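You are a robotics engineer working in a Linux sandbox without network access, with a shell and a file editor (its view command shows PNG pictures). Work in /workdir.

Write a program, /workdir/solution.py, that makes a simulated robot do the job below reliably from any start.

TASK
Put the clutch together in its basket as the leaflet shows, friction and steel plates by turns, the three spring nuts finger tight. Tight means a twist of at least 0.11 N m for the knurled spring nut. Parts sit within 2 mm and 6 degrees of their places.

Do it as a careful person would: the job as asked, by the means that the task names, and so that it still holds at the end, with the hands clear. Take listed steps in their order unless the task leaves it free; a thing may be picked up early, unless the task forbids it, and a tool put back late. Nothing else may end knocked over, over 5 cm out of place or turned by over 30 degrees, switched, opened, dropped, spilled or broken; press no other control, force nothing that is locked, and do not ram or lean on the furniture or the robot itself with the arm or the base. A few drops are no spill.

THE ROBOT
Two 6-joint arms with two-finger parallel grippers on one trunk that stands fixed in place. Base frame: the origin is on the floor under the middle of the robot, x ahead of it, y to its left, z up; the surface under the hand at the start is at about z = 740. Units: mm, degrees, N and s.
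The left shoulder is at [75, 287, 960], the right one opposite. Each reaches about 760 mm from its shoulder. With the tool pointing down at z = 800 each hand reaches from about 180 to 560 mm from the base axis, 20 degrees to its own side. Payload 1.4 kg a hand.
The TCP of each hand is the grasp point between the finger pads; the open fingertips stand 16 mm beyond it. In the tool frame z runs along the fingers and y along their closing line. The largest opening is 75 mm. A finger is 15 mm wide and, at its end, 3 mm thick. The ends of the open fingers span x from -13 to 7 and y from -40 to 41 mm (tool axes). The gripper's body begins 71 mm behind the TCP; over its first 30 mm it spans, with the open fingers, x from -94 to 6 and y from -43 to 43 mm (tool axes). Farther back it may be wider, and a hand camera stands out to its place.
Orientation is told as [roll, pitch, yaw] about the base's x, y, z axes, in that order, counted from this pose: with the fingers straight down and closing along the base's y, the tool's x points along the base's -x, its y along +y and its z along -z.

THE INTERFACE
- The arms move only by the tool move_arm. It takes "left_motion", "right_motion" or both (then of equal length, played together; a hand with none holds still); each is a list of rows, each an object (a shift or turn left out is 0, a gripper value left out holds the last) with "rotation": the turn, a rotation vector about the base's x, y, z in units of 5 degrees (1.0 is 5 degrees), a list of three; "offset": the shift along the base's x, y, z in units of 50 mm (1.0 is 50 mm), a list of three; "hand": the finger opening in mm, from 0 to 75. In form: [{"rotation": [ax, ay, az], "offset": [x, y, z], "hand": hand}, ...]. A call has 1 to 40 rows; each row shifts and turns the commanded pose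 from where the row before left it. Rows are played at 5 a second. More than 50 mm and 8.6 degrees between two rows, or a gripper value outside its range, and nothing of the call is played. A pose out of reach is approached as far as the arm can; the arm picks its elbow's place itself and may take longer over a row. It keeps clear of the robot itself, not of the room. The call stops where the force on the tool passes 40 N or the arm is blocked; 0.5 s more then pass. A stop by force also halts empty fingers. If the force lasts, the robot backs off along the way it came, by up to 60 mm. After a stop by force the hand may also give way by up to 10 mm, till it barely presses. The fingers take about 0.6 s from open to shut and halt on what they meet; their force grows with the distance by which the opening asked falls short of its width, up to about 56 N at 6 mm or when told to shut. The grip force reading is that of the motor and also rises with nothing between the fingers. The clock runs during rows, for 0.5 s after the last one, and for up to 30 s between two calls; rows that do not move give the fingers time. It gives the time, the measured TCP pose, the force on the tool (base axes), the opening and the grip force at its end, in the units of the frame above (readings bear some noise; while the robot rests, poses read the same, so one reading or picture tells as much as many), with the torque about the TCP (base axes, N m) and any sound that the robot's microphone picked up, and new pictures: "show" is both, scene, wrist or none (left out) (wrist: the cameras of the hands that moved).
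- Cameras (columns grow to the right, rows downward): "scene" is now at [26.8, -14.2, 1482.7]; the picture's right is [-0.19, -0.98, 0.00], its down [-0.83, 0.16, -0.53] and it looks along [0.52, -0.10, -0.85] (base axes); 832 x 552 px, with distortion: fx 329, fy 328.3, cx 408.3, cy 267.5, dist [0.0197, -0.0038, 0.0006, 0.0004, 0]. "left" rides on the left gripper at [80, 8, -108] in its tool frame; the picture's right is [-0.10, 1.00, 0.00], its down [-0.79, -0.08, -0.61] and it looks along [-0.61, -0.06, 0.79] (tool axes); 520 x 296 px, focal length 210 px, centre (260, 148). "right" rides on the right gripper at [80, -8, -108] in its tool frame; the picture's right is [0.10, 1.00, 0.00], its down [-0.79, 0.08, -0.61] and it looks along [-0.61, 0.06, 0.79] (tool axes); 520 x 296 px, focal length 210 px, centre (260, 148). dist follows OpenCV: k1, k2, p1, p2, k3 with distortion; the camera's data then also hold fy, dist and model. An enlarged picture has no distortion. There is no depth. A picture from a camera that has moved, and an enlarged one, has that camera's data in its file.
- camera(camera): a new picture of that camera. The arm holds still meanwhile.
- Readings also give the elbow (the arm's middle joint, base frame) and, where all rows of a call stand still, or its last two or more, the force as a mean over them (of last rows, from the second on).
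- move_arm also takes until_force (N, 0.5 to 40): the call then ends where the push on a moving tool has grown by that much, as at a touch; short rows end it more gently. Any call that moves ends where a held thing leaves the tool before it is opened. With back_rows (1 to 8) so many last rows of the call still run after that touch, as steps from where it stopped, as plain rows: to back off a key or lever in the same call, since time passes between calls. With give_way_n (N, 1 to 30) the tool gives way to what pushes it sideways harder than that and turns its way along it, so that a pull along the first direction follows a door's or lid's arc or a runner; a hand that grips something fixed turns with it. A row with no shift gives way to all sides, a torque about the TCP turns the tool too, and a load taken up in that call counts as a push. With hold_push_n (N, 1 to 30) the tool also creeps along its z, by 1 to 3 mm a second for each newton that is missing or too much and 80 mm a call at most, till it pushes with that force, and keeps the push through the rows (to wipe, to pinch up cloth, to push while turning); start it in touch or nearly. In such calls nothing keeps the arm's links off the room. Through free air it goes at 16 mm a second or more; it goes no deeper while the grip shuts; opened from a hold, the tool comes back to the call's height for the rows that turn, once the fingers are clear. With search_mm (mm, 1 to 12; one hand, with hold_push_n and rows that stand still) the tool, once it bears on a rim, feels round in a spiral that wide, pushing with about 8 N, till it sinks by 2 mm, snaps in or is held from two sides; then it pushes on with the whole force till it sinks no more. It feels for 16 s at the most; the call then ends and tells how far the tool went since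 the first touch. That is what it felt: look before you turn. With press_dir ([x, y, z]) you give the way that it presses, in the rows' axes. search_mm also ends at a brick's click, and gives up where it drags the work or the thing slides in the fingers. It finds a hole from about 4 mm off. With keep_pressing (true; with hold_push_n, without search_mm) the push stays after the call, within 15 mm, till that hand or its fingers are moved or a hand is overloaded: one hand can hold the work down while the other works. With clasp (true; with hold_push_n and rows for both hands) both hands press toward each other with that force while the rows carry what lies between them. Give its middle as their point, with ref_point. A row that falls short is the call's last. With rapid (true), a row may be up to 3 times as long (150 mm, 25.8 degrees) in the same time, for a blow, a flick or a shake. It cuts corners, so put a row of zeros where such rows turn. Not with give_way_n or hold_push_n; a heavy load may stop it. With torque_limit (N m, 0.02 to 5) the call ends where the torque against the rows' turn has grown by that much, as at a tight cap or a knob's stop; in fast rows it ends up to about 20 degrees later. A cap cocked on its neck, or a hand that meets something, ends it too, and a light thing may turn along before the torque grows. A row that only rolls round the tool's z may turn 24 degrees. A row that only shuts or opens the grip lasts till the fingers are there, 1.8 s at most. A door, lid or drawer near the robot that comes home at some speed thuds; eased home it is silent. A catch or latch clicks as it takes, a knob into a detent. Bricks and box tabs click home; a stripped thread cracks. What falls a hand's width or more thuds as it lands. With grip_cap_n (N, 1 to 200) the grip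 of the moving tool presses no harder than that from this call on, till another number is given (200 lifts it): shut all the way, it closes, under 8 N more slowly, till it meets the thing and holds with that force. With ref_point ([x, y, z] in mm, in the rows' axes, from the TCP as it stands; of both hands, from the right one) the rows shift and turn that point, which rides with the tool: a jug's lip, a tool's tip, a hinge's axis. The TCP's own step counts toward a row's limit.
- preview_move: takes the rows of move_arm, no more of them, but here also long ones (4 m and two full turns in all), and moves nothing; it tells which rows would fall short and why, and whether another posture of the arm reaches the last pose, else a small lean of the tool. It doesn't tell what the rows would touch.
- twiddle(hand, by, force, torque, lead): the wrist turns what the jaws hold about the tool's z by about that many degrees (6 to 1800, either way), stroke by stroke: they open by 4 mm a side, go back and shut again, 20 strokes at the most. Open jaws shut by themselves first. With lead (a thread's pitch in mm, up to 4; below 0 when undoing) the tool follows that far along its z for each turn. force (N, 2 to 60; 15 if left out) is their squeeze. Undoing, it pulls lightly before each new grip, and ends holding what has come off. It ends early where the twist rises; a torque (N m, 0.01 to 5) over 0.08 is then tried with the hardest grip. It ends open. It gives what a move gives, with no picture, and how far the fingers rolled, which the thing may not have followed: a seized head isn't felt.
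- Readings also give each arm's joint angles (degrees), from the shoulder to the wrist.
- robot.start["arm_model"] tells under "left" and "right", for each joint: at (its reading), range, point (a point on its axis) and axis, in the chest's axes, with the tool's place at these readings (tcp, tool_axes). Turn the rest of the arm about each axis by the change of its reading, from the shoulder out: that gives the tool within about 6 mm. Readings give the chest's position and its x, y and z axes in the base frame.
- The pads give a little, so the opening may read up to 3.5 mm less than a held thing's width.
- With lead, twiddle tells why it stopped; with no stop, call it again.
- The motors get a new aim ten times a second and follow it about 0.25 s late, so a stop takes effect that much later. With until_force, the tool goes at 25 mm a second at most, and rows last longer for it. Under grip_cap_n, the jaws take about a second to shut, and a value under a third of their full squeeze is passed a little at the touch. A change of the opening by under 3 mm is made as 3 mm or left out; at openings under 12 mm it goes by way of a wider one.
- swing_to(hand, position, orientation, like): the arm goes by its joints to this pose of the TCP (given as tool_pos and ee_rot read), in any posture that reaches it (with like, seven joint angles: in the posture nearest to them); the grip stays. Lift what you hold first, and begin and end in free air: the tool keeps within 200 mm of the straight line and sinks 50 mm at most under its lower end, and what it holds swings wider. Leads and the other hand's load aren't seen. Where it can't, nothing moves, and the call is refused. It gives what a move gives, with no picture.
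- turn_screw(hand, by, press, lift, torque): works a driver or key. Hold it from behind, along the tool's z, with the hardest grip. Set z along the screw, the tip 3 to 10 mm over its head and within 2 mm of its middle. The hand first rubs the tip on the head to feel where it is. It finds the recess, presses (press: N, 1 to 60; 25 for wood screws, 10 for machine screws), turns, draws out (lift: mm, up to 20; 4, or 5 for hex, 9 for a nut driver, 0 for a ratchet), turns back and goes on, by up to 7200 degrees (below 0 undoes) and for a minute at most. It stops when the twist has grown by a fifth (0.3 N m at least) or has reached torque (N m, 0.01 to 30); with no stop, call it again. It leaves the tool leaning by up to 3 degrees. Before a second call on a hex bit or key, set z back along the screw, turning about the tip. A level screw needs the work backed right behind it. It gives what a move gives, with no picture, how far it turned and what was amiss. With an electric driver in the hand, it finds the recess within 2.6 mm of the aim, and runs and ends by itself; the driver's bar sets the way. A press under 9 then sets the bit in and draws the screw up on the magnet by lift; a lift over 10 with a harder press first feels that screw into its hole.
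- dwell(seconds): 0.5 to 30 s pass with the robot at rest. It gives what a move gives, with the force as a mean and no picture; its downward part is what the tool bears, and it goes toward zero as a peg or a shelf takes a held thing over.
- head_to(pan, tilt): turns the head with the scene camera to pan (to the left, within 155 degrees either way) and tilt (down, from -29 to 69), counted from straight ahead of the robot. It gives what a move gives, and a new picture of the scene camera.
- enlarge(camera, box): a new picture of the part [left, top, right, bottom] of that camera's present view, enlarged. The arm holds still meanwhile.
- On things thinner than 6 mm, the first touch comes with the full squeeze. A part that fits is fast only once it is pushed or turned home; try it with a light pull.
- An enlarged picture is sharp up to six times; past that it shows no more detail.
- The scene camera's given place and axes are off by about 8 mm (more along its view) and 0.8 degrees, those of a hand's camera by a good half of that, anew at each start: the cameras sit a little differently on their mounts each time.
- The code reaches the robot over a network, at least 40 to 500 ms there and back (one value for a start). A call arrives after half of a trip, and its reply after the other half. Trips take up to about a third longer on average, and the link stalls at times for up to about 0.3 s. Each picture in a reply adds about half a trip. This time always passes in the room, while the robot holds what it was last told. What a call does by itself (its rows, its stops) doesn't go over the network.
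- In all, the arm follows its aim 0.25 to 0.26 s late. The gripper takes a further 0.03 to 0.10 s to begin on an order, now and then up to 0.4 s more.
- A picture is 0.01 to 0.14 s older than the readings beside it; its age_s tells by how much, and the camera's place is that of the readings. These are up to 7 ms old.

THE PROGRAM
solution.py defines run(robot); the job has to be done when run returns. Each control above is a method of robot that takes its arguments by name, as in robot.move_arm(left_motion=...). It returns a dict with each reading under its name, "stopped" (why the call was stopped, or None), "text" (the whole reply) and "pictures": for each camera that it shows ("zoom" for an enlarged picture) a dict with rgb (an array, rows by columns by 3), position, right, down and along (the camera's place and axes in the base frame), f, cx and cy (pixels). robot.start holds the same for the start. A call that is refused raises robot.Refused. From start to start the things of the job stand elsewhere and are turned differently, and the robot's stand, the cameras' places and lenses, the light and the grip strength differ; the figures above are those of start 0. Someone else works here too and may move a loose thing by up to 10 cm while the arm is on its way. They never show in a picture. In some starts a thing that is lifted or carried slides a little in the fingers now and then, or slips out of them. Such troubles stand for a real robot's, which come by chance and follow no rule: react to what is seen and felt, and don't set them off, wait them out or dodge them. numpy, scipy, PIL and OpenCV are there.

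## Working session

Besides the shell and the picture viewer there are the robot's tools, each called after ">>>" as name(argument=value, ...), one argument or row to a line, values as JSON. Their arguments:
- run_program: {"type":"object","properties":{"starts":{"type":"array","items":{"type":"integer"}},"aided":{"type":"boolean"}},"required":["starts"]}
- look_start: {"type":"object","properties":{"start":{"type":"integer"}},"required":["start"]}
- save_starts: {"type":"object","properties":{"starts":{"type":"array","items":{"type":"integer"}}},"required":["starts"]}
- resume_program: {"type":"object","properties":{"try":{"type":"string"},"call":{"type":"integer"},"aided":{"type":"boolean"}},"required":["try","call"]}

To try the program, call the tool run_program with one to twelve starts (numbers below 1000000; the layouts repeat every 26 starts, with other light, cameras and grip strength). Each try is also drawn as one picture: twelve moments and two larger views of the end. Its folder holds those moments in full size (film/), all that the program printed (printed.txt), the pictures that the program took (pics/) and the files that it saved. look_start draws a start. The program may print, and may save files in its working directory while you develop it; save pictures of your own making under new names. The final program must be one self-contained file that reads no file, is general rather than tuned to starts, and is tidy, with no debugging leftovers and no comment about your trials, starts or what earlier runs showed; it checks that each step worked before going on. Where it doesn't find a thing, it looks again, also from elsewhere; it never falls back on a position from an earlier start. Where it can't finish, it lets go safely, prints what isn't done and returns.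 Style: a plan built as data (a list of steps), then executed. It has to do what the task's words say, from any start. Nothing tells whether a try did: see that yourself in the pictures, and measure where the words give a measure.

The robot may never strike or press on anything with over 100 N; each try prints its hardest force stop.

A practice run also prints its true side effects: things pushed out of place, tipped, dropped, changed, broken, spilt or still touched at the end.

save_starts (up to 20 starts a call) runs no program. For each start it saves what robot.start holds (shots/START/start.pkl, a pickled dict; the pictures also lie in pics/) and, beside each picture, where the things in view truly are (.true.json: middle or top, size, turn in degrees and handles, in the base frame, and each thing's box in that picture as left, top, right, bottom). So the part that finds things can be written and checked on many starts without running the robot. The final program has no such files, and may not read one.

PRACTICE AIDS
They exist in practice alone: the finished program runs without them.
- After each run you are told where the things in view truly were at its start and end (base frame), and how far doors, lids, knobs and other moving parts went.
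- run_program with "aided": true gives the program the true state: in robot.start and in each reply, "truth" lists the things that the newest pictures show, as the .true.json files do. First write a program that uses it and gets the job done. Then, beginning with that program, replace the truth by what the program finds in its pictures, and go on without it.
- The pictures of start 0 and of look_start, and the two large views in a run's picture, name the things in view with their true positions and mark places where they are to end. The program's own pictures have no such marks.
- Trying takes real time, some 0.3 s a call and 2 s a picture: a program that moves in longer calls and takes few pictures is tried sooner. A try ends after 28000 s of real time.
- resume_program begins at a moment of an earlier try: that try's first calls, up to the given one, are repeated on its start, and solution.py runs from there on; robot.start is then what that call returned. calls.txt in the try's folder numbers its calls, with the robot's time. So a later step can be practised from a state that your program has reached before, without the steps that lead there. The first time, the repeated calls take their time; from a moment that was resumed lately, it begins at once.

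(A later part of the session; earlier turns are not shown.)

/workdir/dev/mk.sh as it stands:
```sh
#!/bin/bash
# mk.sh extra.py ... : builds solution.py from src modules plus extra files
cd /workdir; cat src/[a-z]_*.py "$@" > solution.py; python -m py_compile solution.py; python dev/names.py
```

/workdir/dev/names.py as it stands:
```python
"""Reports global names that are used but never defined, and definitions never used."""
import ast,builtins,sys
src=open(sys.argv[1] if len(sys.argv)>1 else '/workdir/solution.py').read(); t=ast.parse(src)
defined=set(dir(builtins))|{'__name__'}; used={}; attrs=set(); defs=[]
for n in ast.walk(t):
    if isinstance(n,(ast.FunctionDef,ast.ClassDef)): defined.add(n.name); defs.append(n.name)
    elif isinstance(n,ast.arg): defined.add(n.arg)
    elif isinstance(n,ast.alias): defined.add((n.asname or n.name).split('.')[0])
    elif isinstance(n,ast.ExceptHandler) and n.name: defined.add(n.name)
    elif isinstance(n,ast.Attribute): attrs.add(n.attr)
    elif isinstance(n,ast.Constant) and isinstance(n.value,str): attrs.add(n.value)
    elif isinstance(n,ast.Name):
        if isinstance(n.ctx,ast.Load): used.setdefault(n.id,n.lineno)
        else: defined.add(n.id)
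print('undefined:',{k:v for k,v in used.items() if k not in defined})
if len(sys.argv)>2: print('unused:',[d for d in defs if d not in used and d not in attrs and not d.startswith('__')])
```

```bash
cd /workdir && dev/mk.sh && python dev/names.py solution.py u; wc solution.py; sed -n 1,420p solution.py
```

```text
undefined: {}
undefined: {}
unused: []
  1998  12853 101739 solution.py
"""Puts the clutch together: hub, friction and steel plates by turns, pressure plate, springs, nuts.

Outlines of the parts are fitted to the pictures. Each fit feeds one joint estimate of where the parts lie and of how
the arms and cameras differ from their readings, and the hands are steered by that estimate.
Lengths are in mm and angles in degrees. A frame is a 4 x 4 matrix; a motion is six numbers, a shift and a turn.
"""
import collections
import contextlib
import functools
import itertools
import math

import cv2
import numpy as np
from numpy.linalg import inv, norm

DEG = math.pi / 180
UP = np.array([0.0, 0.0, 1.0])


class Mishap(Exception):
    """Something went otherwise than planned; the step has to look again."""


# ---------------------------------------------------------------------------------------------------------- geometry

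def unit(v):
    return v / (norm(v, axis=-1, keepdims=True) + 1e-12)


def wrap(angle, period=360.0):
    return (angle + period / 2) % period - period / 2


def polar(r, angle, z=0.0):
    return np.array([r * math.cos(angle * DEG), r * math.sin(angle * DEG), z])


def bearing(v):
    return math.atan2(v[1], v[0]) / DEG


def rotation(turn):
    return cv2.Rodrigues(np.asarray(turn, float) * DEG)[0]


def frame(place=(0, 0, 0), axes=np.eye(3)):
    T = np.eye(4)
    T[:3, :3], T[:3, 3] = axes, place
    return T


def upright(place=(0, 0, 0), yaw=0.0):
    return frame(place, rotation(UP * yaw))


def tipped(angle, toward):
    """The axes of a thing whose top leans by angle toward a bearing."""
    return rotation(UP * toward) @ rotation([0, angle, 0])


def put(T, points):
    return np.asarray(points, float) @ T[:3, :3].T + T[:3, 3]


def moved(T, motion):
    return frame(T[:3, 3] + motion[:3], rotation(motion[3:]) @ T[:3, :3])


def raised(T, height):
    return frame(T[:3, 3] + UP * height, T[:3, :3])


def gap(A, B):
    """The motion that takes frame A to frame B."""
    return np.r_[B[:3, 3] - A[:3, 3], cv2.Rodrigues(B[:3, :3] @ A[:3, :3].T)[0].ravel() / DEG]


def apart(a, b):
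    """The level distance between two points."""
    return norm(a[:2] - b[:2])


def lean(T):
    return math.acos(np.clip(T[2, 2], -1, 1)) / DEG


def yaw_of(T):
    return bearing([T[0, 0] + T[1, 1], T[1, 0] - T[0, 1]])


def carried(rates, lever):
    """From the rates of motion of a frame, those of a point that rides on it at this lever."""
    return np.vstack([rates[:3] + np.cross(rates[3:].T, lever).T * DEG, rates[3:]])


def turned(axes, rates):
    return np.vstack([axes @ rates[:3], axes @ rates[3:]])


def tool_axes(heading, tilt, roll=0.0):
    """The tool's axes when it leans out by tilt toward heading."""
    return rotation(UP * heading) @ rotation([0, -tilt, 0]) @ rotation([roll, 0, 0]) @ np.diag([-1.0, 1, -1])

# ------------------------------------------------------------------------------------------------------------ shapes

class Round:
    """An upright cylinder; with cut, a round hole."""

    def __init__(self, r, z0, z1, at=(0, 0, 0), cut=False):
        self.r, self.z0, self.z1, self.at, self.cut = r, z0, z1, np.array(at, float), cut

    def covers(self, x, y):
        return (x - self.at[0]) ** 2 + (y - self.at[1]) ** 2 < self.r ** 2

    def edges(self):
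        n = int(20 + 3.2 * self.r)
        a = (np.arange(n) + 0.37) * 2 * math.pi / n
        out, along = np.c_[np.cos(a), np.sin(a), 0 * a], np.c_[-np.sin(a), np.cos(a), 0 * a]
        return [(self.at + self.r * out + z * UP, along) for z in (self.z0, self.z1)]


class Toothed(Round):
    """A round piece that hides things, but has no outline that can be fitted."""

    def edges(self):
        return []


class Knurled(Toothed):
    """A round piece of which only the flanks show clearly."""


class Bar:
    """A box that runs outward at an angle; with cut, a slot."""

    def __init__(self, angle, r0, r1, width, z0, z1, cut=False, aside=0.0):
        self.u, self.v, self.aside = polar(1, angle), polar(1, angle + 90), aside
        self.r0, self.r1, self.half, self.z0, self.z1, self.cut = r0, r1, width / 2, z0, z1, cut

    def covers(self, x, y):
        u, v = x * self.u[0] + y * self.u[1], x * self.v[0] + y * self.v[1]
        return (u > self.r0) & (u < self.r1) & (np.abs(v - self.aside) < self.half)

    def edges(self):
        c = [r * self.u + (self.aside + side * self.half) * self.v
             for r, side in ((self.r0, -1), (self.r1, -1), (self.r1, 1), (self.r0, 1))]
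        level = [line(c[i] + z * UP, c[i - 1] + z * UP) for i in range(4) for z in (self.z0, self.z1)]
        return level + [line(p + self.z0 * UP, p + self.z1 * UP) for p in c]


def line(a, b):
    """Points along a straight edge, with its direction at each."""
    n = int(1 + norm(b - a) / (1.2 if norm(b - a) < 30 else 2.5))
    return a + np.outer((np.arange(n) + 0.5) / n, b - a), np.tile(unit(b - a), (n, 1))


def jambs(angle, r, width, z0, z1):
    """The two upright edges where a slot cuts a round wall."""
    feet = [polar(math.sqrt(r * r - width * width / 4), angle) + polar(s * width / 2, angle + 90) for s in (-1, 1)]
    return [line(p + z0 * UP, p + z1 * UP) for p in feet]


class Shape:
    """A part built of solids and cuts, standing on z = 0: its edges, and what it hides.

    Its vagueness is how far even a good fit may be off: across the line of sight, along it, and in turn."""
    CELL, MARGINS = 0.25, (0.5, 1.5, 3.0, 6.0)
    VAGUENESS = (0.06, 0.25, 0.15)

    def __init__(self, solids, more_edges=()):
        self.solids = solids
        points, along = (np.vstack(a) for a in zip(*[e for s in solids for e in s.edges()], *more_edges))
        across = unit(np.cross(along, np.where(np.abs(along[:, 2:]) > 0.5, [1.0, 0, 0], UP)))
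        a = (np.arange(12)[:, None] + 0.5) * math.pi / 6
        around = across[:, None] * np.cos(a) + np.cross(along, across)[:, None] * np.sin(a)
        full = self.inside(points[:, None] + 0.2 * around)
        real = np.isin(full.sum(1), (2, 3, 4, 8, 9, 10))
        self.edges = points[real], along[real], unit((around * ~full[..., None]).sum(1))[real]
        self.size = np.abs(points[real, :2]).max() + 1 + self.MARGINS[-1]
        self.height = points[real, 2].max()
        grid = np.arange(-self.size, self.size, self.CELL) + self.CELL / 2
        x, y = np.meshgrid(grid, grid, indexing='ij')
        self.low, self.high = np.full(x.shape, 1e3, 'f4'), np.full(x.shape, -1e3, 'f4')
        for s in solids:
            m = s.covers(x, y)
            if s.cut:
                self.high[m] = np.minimum(self.high[m], s.z0)
            else:
                self.high[m], self.low[m] = np.maximum(self.high[m], s.z1), np.minimum(self.low[m], s.z0)
        self.high[self.high <= self.low] = -1e3
        discs = [cv2.getStructuringElement(cv2.MORPH_ELLIPSE, (int(2 * m / self.CELL) + 1,) * 2) for m in self.MARGINS]
        self.roofs = np.array([cv2.dilate(self.high, disc) + m for disc, m in zip(discs, self.MARGINS)])

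    def cell(self, c):
        return np.clip(((c + self.size) / self.CELL).astype(int), 0, len(self.low) - 1)

    def clearance(self, points):
        """The widest of the margins by which all these points can come down past the shape; 0 for none."""
        free = (points[:, 2] > self.roofs[:, self.cell(points[:, 0]), self.cell(points[:, 1])]).all(1)
        return max(np.array(self.MARGINS)[free], default=0.0)

    def inside(self, points):
        full = np.zeros(points.shape[:-1], bool)
        for s in self.solids:
            m = s.covers(points[..., 0], points[..., 1]) & (points[..., 2] > s.z0) & (points[..., 2] < s.z1)
            full = full & ~m if s.cut else full | m
        return full

    def outline(self, eye):
        """Edge points with their directions and open sides, the flanks of round pieces as seen from eye included."""
        points, outward = [np.zeros((0, 3))], [np.zeros((0, 3))]
        for s in self.solids:
            if type(s) in (Round, Knurled) and not s.cut and s.z1 - s.z0 > 2.5:
                d = (eye - s.at)[:2]
                for side in (-1, 1):
                    out = polar(1, bearing(d) + side * math.acos(min(1, s.r / norm(d))) / DEG)
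                    points.append(line(s.at + s.r * out + s.z0 * UP, s.at + s.r * out + s.z1 * UP)[0])
                    outward.append(0 * points[-1] + out)
        points, outward = np.vstack(points), np.vstack(outward)
        real = self.inside(points - 0.2 * outward) & ~self.inside(points + 0.2 * outward)
        return [np.vstack([a, b[real]]) for a, b in zip(self.edges, (points, 0 * points + UP, outward))]

    def hides(self, points, eye):
        """Which of the points the shape hides from eye, both in its own frame."""
        box = [-self.size, -self.size, -0.1], [self.size, self.size, self.height]
        hidden, k, (x, y, z) = march(points, eye, box, 0.9)
        i, j = self.cell(x), self.cell(y)
        hidden[k] = ((z > self.low[i, j]) & (z < self.high[i, j])).any(1)
        return hidden


class Coil(Shape):
    """A spring. Its outline is that of the wire, which is wound closer at both ends; other things it hides as a tube."""
    VAGUENESS = (0.1, 0.7, 0.5)
    RADIUS, WIRE, TURNS, RISES = 6.39, 1.17, (0, 1, 5, 6), (1.08, 2.3, 17.7, 18.92)

    def outline(self, eye):
        t = np.linspace(0, self.TURNS[-1], 500)
        core = np.c_[self.RADIUS * np.cos(2 * math.pi * t), self.RADIUS * np.sin(2 * math.pi * t), np.interp(t, self.TURNS, self.RISES)]
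        along, sight, edges = unit(np.gradient(core, axis=0)), unit(eye - core), []
        for side in (-1, 1):
            points = core + side * self.WIRE * unit(np.cross(along, sight))
            shown = np.cumsum(norm(np.cross(np.gradient(points, axis=0), sight), axis=1))
            k = np.flatnonzero(np.diff(shown // 0.7))
            edges.append((points[k], along[k]))
        points, along = (np.vstack(a) for a in zip(*edges))
        hidden, k, (x, y, z) = march(points, eye, ([-8, -8, -1], [8, 8, self.height + 1]), 0.7)
        phase = np.arctan2(y, x) / (2 * math.pi) % 1
        turn = np.clip(np.round(np.interp(z, self.RISES, self.TURNS) - phase), 0, self.TURNS[-1] - 1) + phase
        hidden[k] = (np.hypot(np.hypot(x, y) - self.RADIUS, z - np.interp(turn, self.TURNS, self.RISES)) < 0.9 * self.WIRE).any(1)
        return points[~hidden], along[~hidden], 0 * points[~hidden]


class Patch(Shape):
    """A spring that is sought from afar, of which only the silhouette is fitted."""
    VAGUENESS = (0.4, 20.0, 4.0)

    def outline(self, eye):
        r, low, high = Coil.RADIUS - 0.2, Coil.WIRE + 0.5, self.height - Coil.WIRE
        points, along = Round(r, 0, 0).edges()[0]
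        normal = unit(np.cross(along, eye - UP * self.height / 2))
        normal *= np.sign((normal * points).sum(1, keepdims=True))
        edges = [(points + UP * np.where(normal[:, 2:] > 0, high, low) + Coil.WIRE * normal, along)]
        edges += [line(*[polar(r + Coil.WIRE, bearing(eye) + side, z) for z in (low, high)]) for side in (-90, 90)]
        points, along = (np.vstack(a) for a in zip(*edges))
        return points, along, 0 * points


def march(points, eye, box, step):
    """Samples the rays from the points to eye inside a box: a cleared flag per ray, those that enter, the samples."""
    way = unit(eye - points) + 1e-9
    a, b = (box[0] - points) / way, (box[1] - points) / way
    t0, t1 = np.maximum(np.minimum(a, b).max(1), 0.3), np.minimum(np.maximum(a, b).min(1), norm(eye - points, axis=1))
    k = np.flatnonzero(t1 > t0)
    t = np.minimum(t0[k, None] + np.arange(0, (t1 - t0)[k].max(initial=step), step), t1[k, None]).astype('f4')
    return np.zeros(len(points), bool), k, [points[k, c, None].astype('f4') + t * way[k, c, None].astype('f4') for c in range(3)]


class Fingers:
    """The two fingers in the tool frame, given by sections from the root to the tip."""
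    VAGUENESS = Shape.VAGUENESS
    Z, FRONT, BACK, INNER, OUTER = (-59, -11, 16), 7.0, (-74.7, -28.2, -5.1), (4.5, 0.6, 0.0), (27.3, 7.65, 2.9)

    def __init__(self):
        self.width = 75.0

    def corner(self, z, side, back, outer):
        x = np.interp(z, self.Z, self.BACK) if back else self.FRONT
        return np.array([x, side * (self.width / 2 + np.interp(z, self.Z, self.OUTER if outer else self.INNER)), z])

    def outline(self, eye):
        edges = []
        for side in (-1, 1):
            edges.append(line(self.corner(16, side, False, False), self.corner(16, side, False, True)))
            for z0, z1 in ((16, -11), (-11, -35)):
                edges.append(line(self.corner(z0, side, False, True), self.corner(z1, side, False, True)))
                edges.append(line(*[self.corner(z, side, side * eye[1] < self.width / 2, False) for z in (z0, z1)]))
        points, along = (np.vstack(a) for a in zip(*edges))
        return points, along, 0 * points

    @classmethod
    @functools.lru_cache(maxsize=None)
    def skin(cls, width):
        """Points all over the fingers at an opening, and over the gripper's front and its camera."""
        points = list(itertools.product((7, -45, -94), np.arange(-60, 61, 8), (-60, -80, -100)))
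        points += itertools.product((66, 80, 94), (-22, -11, 0, 11, 22), (-122, -108, -97))
        for z in np.r_[np.arange(16, -11, -1.5), np.arange(-11, -60, -4)]:
            back, inner, outer = (np.interp(z, cls.Z, a) for a in (cls.BACK, cls.INNER, cls.OUTER))
            ys = width / 2 + np.linspace(inner, outer, int(2 + (outer - inner) / 3))
            points += itertools.product(np.linspace(back, cls.FRONT, 7), np.r_[ys, -ys], [z])
        return np.array(points, float)

    def inside(self, x, y, z, margin):
        y = np.abs(y) - self.width / 2
        finger = ((x > np.interp(z, self.Z, self.BACK) - margin) & (z < 16 + margin)
                  & (y > np.interp(z, self.Z, self.INNER) - margin) & (y < np.interp(z, self.Z, self.OUTER) + margin))
        return (x < self.FRONT + margin) & (finger | (z < self.Z[0]))

    def hides(self, points, eye):
        hidden, k, samples = march(points, eye, ([-95, -66, -150], [8, 66, 17]), 1.5)
        hidden[k] = self.inside(*samples, 0.7).any(1)
        return hidden


TIP = np.array([Fingers.FRONT, 0.0, Fingers.Z[-1]])
SIX, THREE = range(30, 390, 60), (0, 120, 240)
STUD_CIRCLE = 22.5

SHAPES = {
    'basket': Shape(
        [Round(60.15, 36, 59.1), Round(55, 36, 59.1, cut=True)]
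        + [Bar(a, 50, 65, w, z0, z1, cut=True) for a in SIX for w, z0, z1 in ((13.2, 36, 57.2), (15.4, 57.2, 59.1))]
        + [Bar(0, -68, 68, 136, 0, 11.4), Toothed(68, 22, 32.3), Round(60.1, 32.4, 36), Round(7, 36, 50.4), Round(5.4, 50.4, 52)]
        + [Bar(a + 60, 5, 9.8, 4.1, 36, 47.1) for a in THREE],
        [e for a in SIX for r in (55, 60.15) for e in jambs(a, r, 13.2, 36, 57.2)]),
    'hub': Shape(
        [Round(37, 4, 17), Round(36.05, 17, 18.25), Round(29.45, 4, 18.25, cut=True)]
        + [Bar(a, 33.05, 40, w, z0, z1, cut=True) for a in SIX for w, z0, z1 in ((9.1, 4, 17), (10.8, 17, 18.25))]
        + [Round(53, 0, 4), Round(14, 4, 11), Round(7.4, 0, 11, cut=True)]
        + [Bar(a + 60, 5, 10.25, 4.8, 0, 11, cut=True) for a in THREE]
        + [Round(r, z0, z1, polar(STUD_CIRCLE, a)) for a in THREE for r, z0, z1 in ((4.5, 4, 38.3), (2.9, 38.3, 50.3))],
        [e for a in SIX for e in jambs(a, 37, 9.1, 4, 17)]),
    'friction plate': Shape([Round(54, 0, 3.2), Round(41.5, 0, 3.2, cut=True)] + [Bar(a, 50, 59.9, 12.1, 0.6, 2.5) for a in SIX]),
    'steel plate': Shape([Round(54, 0, 1.9), Round(37.75, 0, 1.9, cut=True)] + [Bar(a, 33.75, 40, 8.15, 0, 1.9) for a in SIX]),
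    'pressure plate': Shape(
        [Round(53.5, 0, 4.1), Round(52.3, 4.1, 6.2), Round(49.1, 4.1, 6.2, cut=True), Round(7.95, 4.1, 19.2)]
        + [Round(5.05, 0, 4.1, polar(STUD_CIRCLE, a), cut=True) for a in THREE] + [Bar(a + 60, 5, 51, 3, 4.1, 6.15) for a in THREE]),
    'rails': Shape([Bar(90, -58, 58, 6, 0, 9, aside=x) for x in (-20, 20)]),
    'peg': Shape([Round(4, 0, 9)]),
    'spring': Coil([Round(7.5, 0, 20), Round(5.3, 0, 20, cut=True)]),
    'patch': Patch([Round(7.5, 0, 20)]),
    'nut': Shape([Round(9, 0, 13), Knurled(9.25, 1.3, 11.7), Round(3.5, 0, 13, cut=True)]),
}
RINGS, SMALL = ('friction plate', 'steel plate'), ('spring', 'nut')

# The board that carries the basket: about how high its top is, and its build in the basket's frame.
BOARD = 749.0
BOARD_MIDDLE, BOARD_HALF, BOARD_THICKNESS, PEGS = (-70, 0), (165, 380), 9.0, ((-115, -90), (-115, -140), (-115, -190))

# Weight in N; the turn after which a part looks the same; the stations on its way in, as the height of its underside
# in the basket and how far its free side dips; the points, counted toward the grip, that tell whether it has got
# there; the push, the reach and the twist with which it is worked in; for how many rounds, and in how many tries.
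Kind = collections.namedtuple('Kind', 'weight period stations probes press reach twist rounds tries')
KINDS = {
    'hub': Kind(1.7, 120, ((62, 0), (49, 0), (36.7, 0)), (0,), 1.5, 1.5, 2.0, 4, 3),
    'friction plate': Kind(0.3, 60, ((63.5, 2.5), (56, 2.5), (54.5, 0)), (0, 57), 1.2, 1.8, 1.3, 3, 2),
    'steel plate': Kind(0.7, 60, ((64, 3), (55.7, 7.2)), (-35,), 1.2, 1.8, 1.5, 2, 1),
    'pressure plate': Kind(1.0, 120, ((90, 0), (76, 0), (70, 0)), (0,), 1.2, 1.5, 2.0, 4, 3),
    'spring': Kind(0.05, 15, ((90, 0), (76, 0), (69, 0)), (0,), 1.0, 1.5, 0.0, 4, 3),
    'nut': Kind(0.2, 15, ((90, 0), (84.7, 0)), (0,), 1.2, 2.2, 0.0, 4, 3),
}

# ---------------------------------------------------------------------------------------------------- joint estimate

class Belief:
    """The joint uncertainty of all links, kept by a Kalman filter."""

    def __init__(self):
        self.cov, self.links = np.zeros((0, 0)), []

    def admit(self, link, size):
        self.links.append(link)
        self.cov = np.pad(self.cov, (0, size))
        return slice(len(self.cov) - size, len(self.cov))

    def dismiss(self, link):
        self.cov = np.delete(np.delete(self.cov, link.at, 0), link.at, 1)
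        self.links.remove(link)
        start = 0
        for other in self.links:
            other.at = slice(start, start + other.at.stop - other.at.start)
            start = other.at.stop

    def learn(self, camera, sightings):
        """Takes in sightings: (link, its frame in the camera's, the information and the pull of the picture on it)."""
        links, frames, informations, pulls = zip(*sightings)
        H = np.zeros((6 * len(links),) * 2)
        for i, information in enumerate(informations):
            H[6 * i:6 * i + 6, 6 * i:6 * i + 6] = information
        done = np.zeros(len(self.cov))
        for _ in range(3):
            now, rates = zip(*[link.seen_from(camera) for link in links])
            J = np.vstack(rates)
            off = np.concatenate([gap(a, b) for a, b in zip(frames, now)]) - J @ done
            gain = self.cov @ J.T @ inv(np.eye(len(H)) + H @ J @ self.cov @ J.T)
            step = gain @ (np.concatenate(pulls) - H @ off) - done
            for link in self.links:
                link.absorb(step[link.at])
            done += step
        self.cov = self.cov - gain @ H @ J @ self.cov
        self.cov = (self.cov + self.cov.T) / 2


class Link:
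    """A frame that rides on a parent, at a place known up to sigma along and about its own axes."""

    def __init__(self, belief, parent, local, sigma, shape=None):
        self.belief, self.shape, self.score = belief, shape, 0.0
        self.at = belief.admit(self, len(sigma))
```

```bash
cd /workdir && sed -n 420,900p solution.py
```

```text
        self.at = belief.admit(self, len(sigma))
        self.hang(parent, local, sigma)

    def hang(self, parent, local, sigma):
        self.parent, self.local = parent, local
        self.loosen(sigma, keep=0.0)

    def loosen(self, sigma, keep=1.0):
        cov = self.belief.cov
        cov[self.at] *= keep
        cov[:, self.at] *= keep
        cov[self.at, self.at] += np.diag(np.square(sigma))

    def jostle(self, pivot, sigma):
        """Allows for a motion along and about the parent's axes, at a pivot in the parent's frame."""
        rates = turned(self.local[:3, :3].T, carried(np.diag(sigma), self.local[:3, 3] - pivot))
        self.belief.cov[self.at, self.at] += rates @ rates.T

    def absorb(self, step):
        self.local = self.local @ moved(np.eye(4), step)

    def own_rates(self):
        return turned(self.local[:3, :3], np.eye(6))

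    @property
    def T(self):
        return self.local if self.parent is None else self.parent.T @ self.local

    @property
    def place(self):
        return self.T[:3, 3]

    def state(self):
        """The frame, and its rates of motion with each unknown."""
        T, rates = self.parent.state() if self.parent else (np.eye(4), np.zeros((6, len(self.belief.cov))))
        rates = carried(rates, T[:3, :3] @ self.local[:3, 3])
        rates[:, self.at] = turned(T[:3, :3], self.own_rates())
        return T @ self.local, rates

    def seen_from(self, other):
        (A, a), (B, b) = other.state(), self.state()
        return inv(A) @ B, turned(A[:3, :3].T, b - carried(a, B[:3, 3] - A[:3, 3]))

    def fit(self, view, links, screens):
        """Fits these links, of which this is the first, to a view."""
        return Fit(view, links, screens).search()

    def doubt(self, other):
        """How far the place relative to another link may be off, as a standard deviation."""
        J = self.seen_from(other)[1][:3]
        return math.sqrt(np.linalg.eigvalsh(J @ self.belief.cov @ J.T)[-1])


# ------------------------------------------------------------------------------------------------------------ vision

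def told_frame(picture):
    u, _, v = np.linalg.svd(np.c_[picture['right'], picture['down'], picture['along']])
    return frame(picture['position'], u @ v)


def tint(rgb, kind):
    """How surely each pixel has the red of a spring or the gold of a nut, from 0 to 1."""
    r, g, b = np.moveaxis(rgb.astype('f4'), -1, 0)
    excess = r - np.maximum(g, b) if kind == 'spring' else g - b - 2 * np.maximum(r - 1.5 * g, 0) - np.maximum(g - r, 0)
    return np.clip((excess / (r + g + b + 12) - 0.17) / 0.16, 0, 1)


def direction(normal):
    """Which of eight directions each normal in the picture has."""
    return np.round(np.arctan2(normal[:, 1], normal[:, 0]) / math.pi * 8).astype(int) % 8


class View:
    """A picture without distortion, and the edges in it."""

    def __init__(self, rgb, f, centre, camera):
        self.rgb, self.f, self.centre, self.camera, self.maps = rgb, f, centre, camera, []
        self.image = cv2.GaussianBlur(np.sqrt(rgb.astype('f4') + 8) * 16, (0, 0), 0.9)

    def pixel(self, points):
        """Where points given in the camera's frame are shown."""
        return self.centre + self.f * points[..., :2] / np.maximum(points[..., 2:], 1)

    def shown(self, points):
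        """Where points given in the base frame are shown."""
        return self.pixel(put(inv(self.camera.T), points))

    def hit(self, uv, height):
        """Where the ray through a pixel comes down to that height."""
        T = self.camera.T
        ray = T[:3, :3] @ np.r_[(uv - self.centre) / self.f, 1]
        return T[:3, 3] + ray * (height - T[2, 3]) / min(ray[2], -0.01)

    def scale(self, point):
        """Pixels a mm at a point."""
        return self.f[0] / max(put(inv(self.camera.T), point)[2], 60)

    def normals(self, points, along):
        """Where edge points given in the camera's frame are shown, and the edges' normals there."""
        uv = self.pixel(points)
        return uv, unit((self.pixel(points + 0.1 * along) - uv)[:, ::-1] * [1, -1])

    def within(self, uv, margin):
        return ((uv > margin) & (uv < np.array(self.image.shape[1::-1]) - 1 - margin)).all(-1)

    def peaks(self, uv, normal, reach):
        """Offsets and strengths of the three clearest edges across each point."""
        s = np.arange(-reach - 2, reach + 3)
        total = 0
        for t in (-1.5, 0, 1.5):
            xy = ((uv + t * normal[:, ::-1] * [-1, 1])[:, None] + s[:, None] * normal[:, None]).astype('f4')
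            total = total + cv2.remap(self.image, xy[..., 0], xy[..., 1], cv2.INTER_LINEAR, borderMode=cv2.BORDER_REPLICATE)
        slope = norm(total[:, 2:] - total[:, :-2], axis=2) / (6 * math.sqrt(3))
        a, b, c = slope[:, :-2], slope[:, 1:-1], slope[:, 2:]
        nearby = cv2.dilate(slope, np.ones((1, 9), 'u1'))[:, 1:-1]
        strength = np.where((b >= a) & (b > c) & (b > 0.3 * nearby) & (b > 1), b, 0)
        offset = s[2:-2] + np.clip(0.5 * (a - c) / np.minimum(a - 2 * b + c, -1e-6), -1, 1)
        k = np.argsort(-strength, axis=1)[:, :3]
        return np.take_along_axis(offset, k, 1), np.take_along_axis(strength, k, 1)

    def edge_maps(self):
        """How clearly an edge runs through each place of the picture at half size, for eight directions."""
        if not self.maps:
            gx, gy = (cv2.Sobel(self.image, cv2.CV_32F, a, 1 - a) / 8 for a in (1, 0))
            xx, xy, yy = (gx * gx).mean(2), (gx * gy).mean(2), (gy * gy).mean(2)
            for i in range(8):
                c, s = math.cos(i * math.pi / 8), math.sin(i * math.pi / 8)
                g = np.maximum(c * c * xx + 2 * c * s * xy + s * s * yy, 0)
                m = cv2.GaussianBlur((g / (xx + yy + 1e-6)) ** 4 * g / (g + 6), (0, 0), 1.6)
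                m = cv2.resize(m, None, fx=0.5, fy=0.5, interpolation=cv2.INTER_AREA)
                self.maps.append(m - 0.7 * cv2.blur(m, (15, 15)))
        return self.maps

    def slide(self, uv, normal, reach):
        """The mean edge score of these points for each shift within reach, and the shifts."""
        r = int(reach / 2) + 1
        way = direction(normal)
        score = np.zeros((2 * r + 1, 2 * r + 1), 'f4')
        inside = self.within(uv, 0)
        for i, m in enumerate(self.edge_maps()):
            m = cv2.copyMakeBorder(m, r, r + 1, r, r + 1, cv2.BORDER_CONSTANT, value=0)
            for u, v in np.round(uv[(way == i) & inside] / 2 - 0.25).astype(int):
                score += m[v:v + 2 * r + 1, u:u + 2 * r + 1]
        steps = 2.0 * np.arange(-r, r + 1)
        return score / max(inside.sum(), 0.7 * len(uv), 1), np.stack(np.meshgrid(steps, steps), -1)


class RedView(View):
    """Only the red things of a view, as filled patches, at three pixels a mm or less near a point."""

    def __init__(self, view, point):
        shrink = min(1.0, 3 / view.scale(point))
        red = tint(cv2.resize(view.rgb, None, fx=shrink, fy=shrink, interpolation=cv2.INTER_AREA), 'spring')
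        size = int(2.8 * shrink * view.scale(point)) * 2 + 1
        red = cv2.morphologyEx(red, cv2.MORPH_CLOSE, cv2.getStructuringElement(cv2.MORPH_ELLIPSE, (size, size)))
        super().__init__(np.dstack([200 * red ** 2] * 3), view.f * shrink, (view.centre + 0.5) * shrink - 0.5, view.camera)


class Fit:
    """Lays the outlines of some bodies onto a view. They move with z, which the belief holds to be standard normal."""

    def __init__(self, view, bodies, screens=()):
        self.view, self.count = view, len(bodies)
        self.links = list(bodies) + [s for s in screens if s not in bodies]
        self.start, rates = zip(*[link.seen_from(view.camera) for link in self.links])
        cov = np.vstack(rates) @ view.camera.belief.cov @ np.vstack(rates[:self.count]).T
        spread, ways = np.linalg.eigh(cov[:6 * self.count])
        self.basis = (cov @ ways[:, spread > 1e-5] / np.sqrt(spread[spread > 1e-5])).reshape(len(self.links), 6, -1)
        self.z = np.zeros(self.basis.shape[2])
        self.seen, self.shares, self.scores, self.score = {}, {}, {}, 0.0

    def frame(self, i):
        return moved(self.start[i], self.basis[i] @ self.z)

    def select(self, most):
        """Picks about so many edge points of each body that nothing hides."""
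        frames = [self.frame(i) for i in range(len(self.links))]
        backs = [inv(T) for T in frames]
        self.seen, self.shares = {}, {}
        for i, body in enumerate(self.links[:self.count]):
            points, along, outward = body.shape.outline(backs[i][:3, 3])
            probes = put(frames[i], points + 0.35 * outward)
            inside = self.view.within(self.view.pixel(probes), 3) & (probes[:, 2] > 30)
            k = np.flatnonzero(inside)[::1 + inside.sum() // (2 * most)]
            if outward.any():
                k = k[~body.shape.hides(put(backs[i], probes[k]), backs[i][:3, 3])]
            facing = len(k)
            for link, back in zip(self.links, backs):
                if link is not body:
                    k = k[~link.shape.hides(put(back, probes[k]), back[:3, 3])]
            self.shares[body] = inside.mean() * len(k) / max(facing, 1)
            if len(k) >= 12:
                self.seen[i] = points[k], along[k]

    def project(self, i):
        """The edge points of a body in the camera's frame and in the picture, and their normals there."""
        T = self.frame(i)
        points = put(T, self.seen[i][0])
        return (points, *self.view.normals(points, self.seen[i][1] @ T[:3, :3].T))

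    def rates(self, i, points, normal):
        """How many pixels the points go along normal as the body moves."""
        n = normal * self.view.f / points[:, 2:]
        pull = np.c_[n, -(n * points[:, :2]).sum(1) / points[:, 2]]
        return np.c_[pull, np.cross(points - self.frame(i)[:3, 3], pull) * DEG]

    def match(self, i, sigma):
        """The information and the pull that the edges within about sigma pixels give, and how well each point matches."""
        points, uv, normal = self.project(i)
        offset, strength = self.view.peaks(uv, normal, int(2 * sigma + 2))
        weight = strength / (strength + 3) * np.exp(-offset ** 2 / (2 * sigma ** 2))
        best = np.arange(len(weight)), weight.argmax(1)
        J = self.rates(i, points, normal)
        weighted = J.T * weight[best] * 4 / (2 + sigma) ** 2
        return weighted @ J, weighted @ offset[best], weight[best]

    def refine(self, sigmas):
        for sigma in sigmas:
            H, g = np.eye(len(self.z)), -self.z
            for i in self.seen:
                information, pull = self.match(i, sigma)[:2]
                H, g = H + self.basis[i].T @ information @ self.basis[i], g + self.basis[i].T @ pull
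            self.z = self.z + np.linalg.solve(H, g)

    def rate(self):
        matches = {self.links[i]: self.match(i, 0.9)[2] for i in self.seen}
        self.scores = {body: float(m.mean()) for body, m in matches.items()}
        self.score = float(np.concatenate(list(matches.values())).mean()) if matches else 0.0
        return self.score

    def guesses(self, tries):
        """Random draws of z, each slid to where its outline meets most edges; the best first."""
        rng, found = np.random.default_rng(0), []
        for attempt in range(tries):
            fresh = attempt <= tries / 2
            around = 0 * self.z if fresh else max(found, key=lambda f: f[0])[1]
            points = {i: self.project(i)[0] for i in self.seen}
            drift = np.array([np.vstack([self.rates(i, p, np.tile(axis, (len(p), 1))) @ self.basis[i]
                                         for i, p in points.items()]).mean(0) for axis in np.eye(2)])
            spread = drift @ drift.T + 4 * np.eye(2)
            follow = drift.T @ inv(spread)
            z = rng.normal(size=len(self.z)) * (0 if attempt == 0 else 1.1 if fresh else 0.5)
            self.z = z = around + z - follow @ drift @ z
            uv, normal = (np.vstack(a) for a in zip(*[self.project(i)[1:] for i in self.seen]))
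            thin = 1 + len(uv) // 350
            reach = min(130, 3.3 * math.sqrt(spread.diagonal().max())) if fresh else 12
            score, shift = self.view.slide(uv[::thin], normal[::thin], reach)
            whole = shift + drift @ z
            score = score * (1 - 0.012 * ((whole @ inv(spread)) * whole).sum(-1))
            k = np.unravel_index(score.argmax(), score.shape)
            found.append((float(score[k]), z + follow @ shift[k]))
        return [z for _, z in sorted(found, key=lambda f: -f[0])]

    def swarm(self, size=3000, elite=60):
        """Breeds draws of z, on ever sharper edge maps, for their outline to meet edges. Gives the best distinct ones."""
        rng, self.z = np.random.default_rng(0), 0 * self.z
        self.select(80)
        edges = {i: self.project(i) for i in self.seen}
        if not edges:
            return []
        J = np.vstack([self.rates(i, points, normal) @ self.basis[i] for i, (points, _, normal) in edges.items()])
        draws, shown = rng.normal(size=(2 * size, len(self.z))), J.T @ J / len(J)
        for blur in (8, 6, 4, 3, 2, 1.5):
            maps, scores = np.array([cv2.GaussianBlur(m, (0, 0), blur / 3) for m in self.view.edge_maps()]), []
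            for i, (points, _, normal) in edges.items():
                shift, turn = np.split((draws @ self.basis[i].T)[:, None], 2, axis=2)
                swing = np.cross(turn * DEG, points - self.start[i][:3, 3])
                uv = self.view.pixel(points + shift + swing + np.cross(turn * DEG, swing) / 2)
                u, v = (np.clip(uv[..., c] / 2 + 0.25, 0, maps.shape[2 - c] - 1).astype(int) for c in (0, 1))
                scores.append(maps[direction(normal), v, u])
            best = draws[np.argsort(-np.hstack(scores).mean(1) * (1 - 0.01 * (draws ** 2).sum(1)))[:elite]]
            steps = rng.multivariate_normal(self.z, inv(4 * np.eye(len(shown)) + shown * len(shown) / blur ** 2), size)
            draws = np.vstack([best, np.repeat(best, size // elite, 0) + steps])
        distinct = []
        for z in best:
            distinct += [z] * all((z - other) @ shown @ (z - other) > 9 for other in distinct)
        return distinct[:4]

    def settle(self, z, rough):
        """Refines a guess; gives its merit, and what there is to keep of it."""
        self.z = z
        self.select(300)
        self.refine((3, 3, 2, 2) if rough else (2, 1.5))
        if rough:
            self.select(300)
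        self.refine((1.5, 1.2, 1))
        return self.rate() - 0.001 * self.z @ self.z, self.z, self.seen, self.shares

    def search(self):
        """Finds the best z and its score, from 0 to 1. The less is known, the more guesses are tried."""
        self.select(250)
        if not self.seen:
            return self
        play = max(norm(self.rates(i, *self.project(i)[::2]) @ self.basis[i], axis=1).mean() for i in self.seen)
        starts = [self.z] + (self.guesses(int(np.clip(2 * play, 6, 40)))[:1 if play < 4 else 3] if play > 1.5 else [])
        results = [self.settle(z, play > 3) for z in starts]
        if play > 5 and max(r[0] for r in results) < 0.45:
            results += [self.settle(z, False) for z in self.swarm()]
        _, self.z, self.seen, self.shares = max(results, key=lambda r: r[0])
        self.rate()
        return self

    def commit(self):
        """Hands what the picture tells to the belief."""
        sightings = []
        for i in self.seen:
            information, pull, _ = self.match(i, 1.0)
            (across, along, turn), ray = self.links[i].shape.VAGUENESS, np.r_[unit(self.frame(i)[:3, 3]), 0, 0, 0]
            soften = inv(np.eye(6) + information @ (np.diag([across] * 3 + [turn] * 3) ** 2 + along ** 2 * np.outer(ray, ray)))
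            sightings.append((self.links[i], self.frame(i), soften @ information, soften @ pull))
        self.view.camera.belief.learn(self.view.camera, sightings)


# -------------------------------------------------------------------------------------------------------------- arms

class Chain:
    """The six moving joints of an arm, as its model tells them."""
    USED, STRETCHED = [0, 1, 3, 4, 5, 6], 21.0

    def __init__(self, model, chest):
        self.at, self.range = np.array(model['at'])[self.USED], np.array(model['range'], float)[self.USED]
        self.points = put(chest, np.array(model['point'])[self.USED])
        self.axes = unit(np.array(model['axis'])[self.USED]) @ chest[:3, :3].T
        u, _, v = np.linalg.svd(np.array(model['tool_axes']).T)
        self.tool = chest @ frame(model['tcp'], u @ v)
        self.range += [2, -2]
        self.range[2, 0] = self.STRETCHED

    def forward(self, q):
        """The tool's frame and its rates of motion with each joint."""
        R, t, points, axes = np.eye(3), np.zeros(3), [], []
        for point, axis, angle in zip(self.points, self.axes, q - self.at):
            points.append(R @ point + t)
            axes.append(R @ axis)
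            R = R @ rotation(axis * angle)
            t = points[-1] - R @ point
        T = frame(t, R) @ self.tool
        return T, np.vstack([np.cross(axes, T[:3, 3] - points).T * DEG, np.transpose(axes)])

    def inverse(self, goal, q):
        """The joint angles nearest to reaching goal, and what is missing."""
        weight, (low, high) = np.array([1, 1, 1, 3.5, 3.5, 3.5]), self.range.T
        for _ in range(40):
            T, J = self.forward(q)
            miss, J = gap(T, goal) * weight, J * weight[:, None]
            J = J * np.where(J.T @ miss > 0, q < high, q > low)
            step = np.linalg.solve(J.T @ J + (0.001 + 0.1 * norm(miss)) * np.eye(6), J.T @ miss)
            q, before = np.clip(q + step, low, high), q
            if np.abs(q - before).max() < 0.003:
                break
        return q, norm(miss)


class Joints(Link):
    """Where the joints truly bring the tool: each has an offset, sags under its load and lags by its play.

    As the elbow straightens, the tool also strays, by a motion of its own over each of three spans of that angle."""
    SIGMA = [3.0] * 6 + [0, 0.5, 0.5, 0.5, 0.3, 0] + [0.06] * 6 + [4.5, 2.5, 2.5, 0.12, 0.2, 0.25] * 3
    ONSETS, SPAN = np.array([57.0, 45.0, 33.0]), 12.0

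    def __init__(self, belief, base, chain):
        super().__init__(belief, base, np.eye(4), self.SIGMA)
        self.chain, self.origin = chain, inv(base.local)
        self.errors, self.strays = np.r_[np.zeros(12), -0.16, 0, 0, 0, -0.08, -0.08], np.zeros((3, 6))
        self.q, self.side = chain.at, np.zeros(6)

    def side_at(self, q):
        """Against which side of its play each joint lies after going to q, from -1 to 1."""
        return np.clip(self.side + (q - self.q) / 0.18, -1, 1)

    def effects(self, q, side):
        T, J = self.chain.forward(q)
        load = carried(J, T[:3, :3] @ [-44, 0, -130])[2] / 5
        return np.hstack([np.eye(6), np.diag(load), np.diag(side)])

    def spans(self, q):
        return np.clip((self.ONSETS - q[2]) / self.SPAN, 0, 1)

    def stray(self, q):
        return self.spans(q) @ self.strays

    def follow(self, q):
        self.side, self.q = self.side_at(q), q
        self.absorb(np.zeros(len(self.SIGMA)))

    def absorb(self, step):
        self.errors, self.strays = self.errors + step[:18], self.strays + step[18:].reshape(3, 6)
        effects = self.effects(self.q, self.side)
        T, J = self.chain.forward(self.q + effects @ self.errors)
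        self.local = self.origin @ moved(T, self.stray(self.q))
        self.rates = np.hstack([J @ effects, np.kron(self.spans(self.q), np.eye(6))])

    def own_rates(self):
        return self.rates


class Arm:
    """One arm, steered joint by joint so that the friction of each can be made up for."""
    SCATTER = np.array([0.14, 0.25, 0.25, 0.25, 0.15, 0.15])
    STIFFNESS = np.array([80e3, 80e3, 80e3, 10e3, 10e3, 10e3])
    FRICTION, DRAG = np.array([0.2, 1.15, 0.42, 0.7, 0.55, 0.55]), 0.3
    CRUISE = BOARD + 115
    UNMODELLED = np.array([0.6, 0.6, 0.6, 0.2, 0.2, 0.2])

    def __init__(self, robot, belief, side):
        self.robot, self.side, self.reading = robot, side, robot.start
        chest = frame(robot.start['chest position'], np.transpose(robot.start['chest axes']))
        self.chain = Chain(robot.start['arm_model'][side], chest)
        self.foot = self.chain.points[0]
        self.base = Link(belief, None, frame(self.foot), [12, 12, 12, 1, 1, 1])
        self.joints = Joints(belief, self.base, self.chain)
        self.hand = Link(belief, self.joints, np.eye(4), self.UNMODELLED, Fingers())
        self.lens = robot.start['pictures'][side]
        self.camera = Link(belief, self.hand, inv(self.told()) @ told_frame(self.lens), [4.5] * 3 + [0.5] * 3)
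        self.friction, self.bias = self.FRICTION, np.array([0, 0, 0.1, 0.3, 0, 0])
        self.command, self.held = self.told(), None
        self.read(robot.start)

    def told(self):
        roll, pitch, yaw = self.reading[self.side + '_ee_rot']
        return frame(self.reading[self.side + '_tool_pos'], tool_axes(yaw, -pitch, roll))

    @property
    def q(self):
        return self.joints.q

    @property
    def width(self):
        return self.hand.shape.width

    def read(self, reading):
        self.reading = reading
        q = self.chain.inverse(self.told(), np.array(reading[self.side + '_joint angles'])[Chain.USED])[0]
        keep = math.exp(-norm(q - self.q) / 25) if norm(q - self.q) > 0.02 else 1.0
        self.joints.follow(q)
        self.hand.local = moved(np.eye(4), keep * gap(np.eye(4), self.hand.local))
        self.hand.loosen(math.sqrt(1 - keep ** 2) * (self.UNMODELLED + 0.3), keep)
        self.hand.shape.width = reading[self.side + '_width']

    def solve(self, goal, near=None):
        """The joint readings at which the hand is at goal, and what is missing."""
        q, goal = self.q if near is None else near, inv(self.base.T @ self.joints.origin) @ goal @ inv(self.hand.local)
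        for _ in range(6):
            stray = self.joints.stray(q)
            q, miss = self.chain.inverse(moved(goal, -stray), q)
            rough = q - self.joints.effects(q, self.joints.side) @ self.joints.errors
            q = q - self.joints.effects(rough, self.joints.side_at(rough)) @ self.joints.errors
            if norm(self.joints.stray(q) - stray) < 0.1 or miss > 25:
                break
        return q, miss

    def pose(self, q):
        """Where the hand is at these joint readings."""
        true = q + self.joints.effects(q, 0 * q) @ self.joints.errors
        return self.base.T @ self.joints.origin @ moved(self.chain.forward(true)[0], self.joints.stray(q)) @ self.hand.local

    def track(self, goals):
        """The joint readings for a row of poses of the hand."""
        path = [self.q]
        for goal in goals:
            path.append(self.solve(goal, path[-1])[0])
        return path[1:]

    def play(self, commands, widths, **options):
        """Sends the joints through these angles, one row each where the limits allow."""
        rows = []
        for q, width in zip(commands, widths):
            T = self.chain.forward(np.clip(q, *self.chain.range.T))[0]
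            motion, self.command = gap(self.command, T), T
            n = int(1 + max(norm(motion[:3]) / 48, norm(motion[3:]) / 8.4))
            row = {'offset': list(motion[:3] / 50 / n), 'rotation': list(motion[3:] / 5 / n)}
            rows += [row if width is None else dict(row, hand=float(width))] * n
        self.send(rows, **options)

    def send(self, rows, **options):
        for i in range(0, len(rows), 40):
            self.heed(self.robot.move_arm(**{self.side + '_motion': rows[i:i + 40]}, **options))
            if 'out of reach' in self.reading['text']:
                self.fall_short()

    def heed(self, reply):
```

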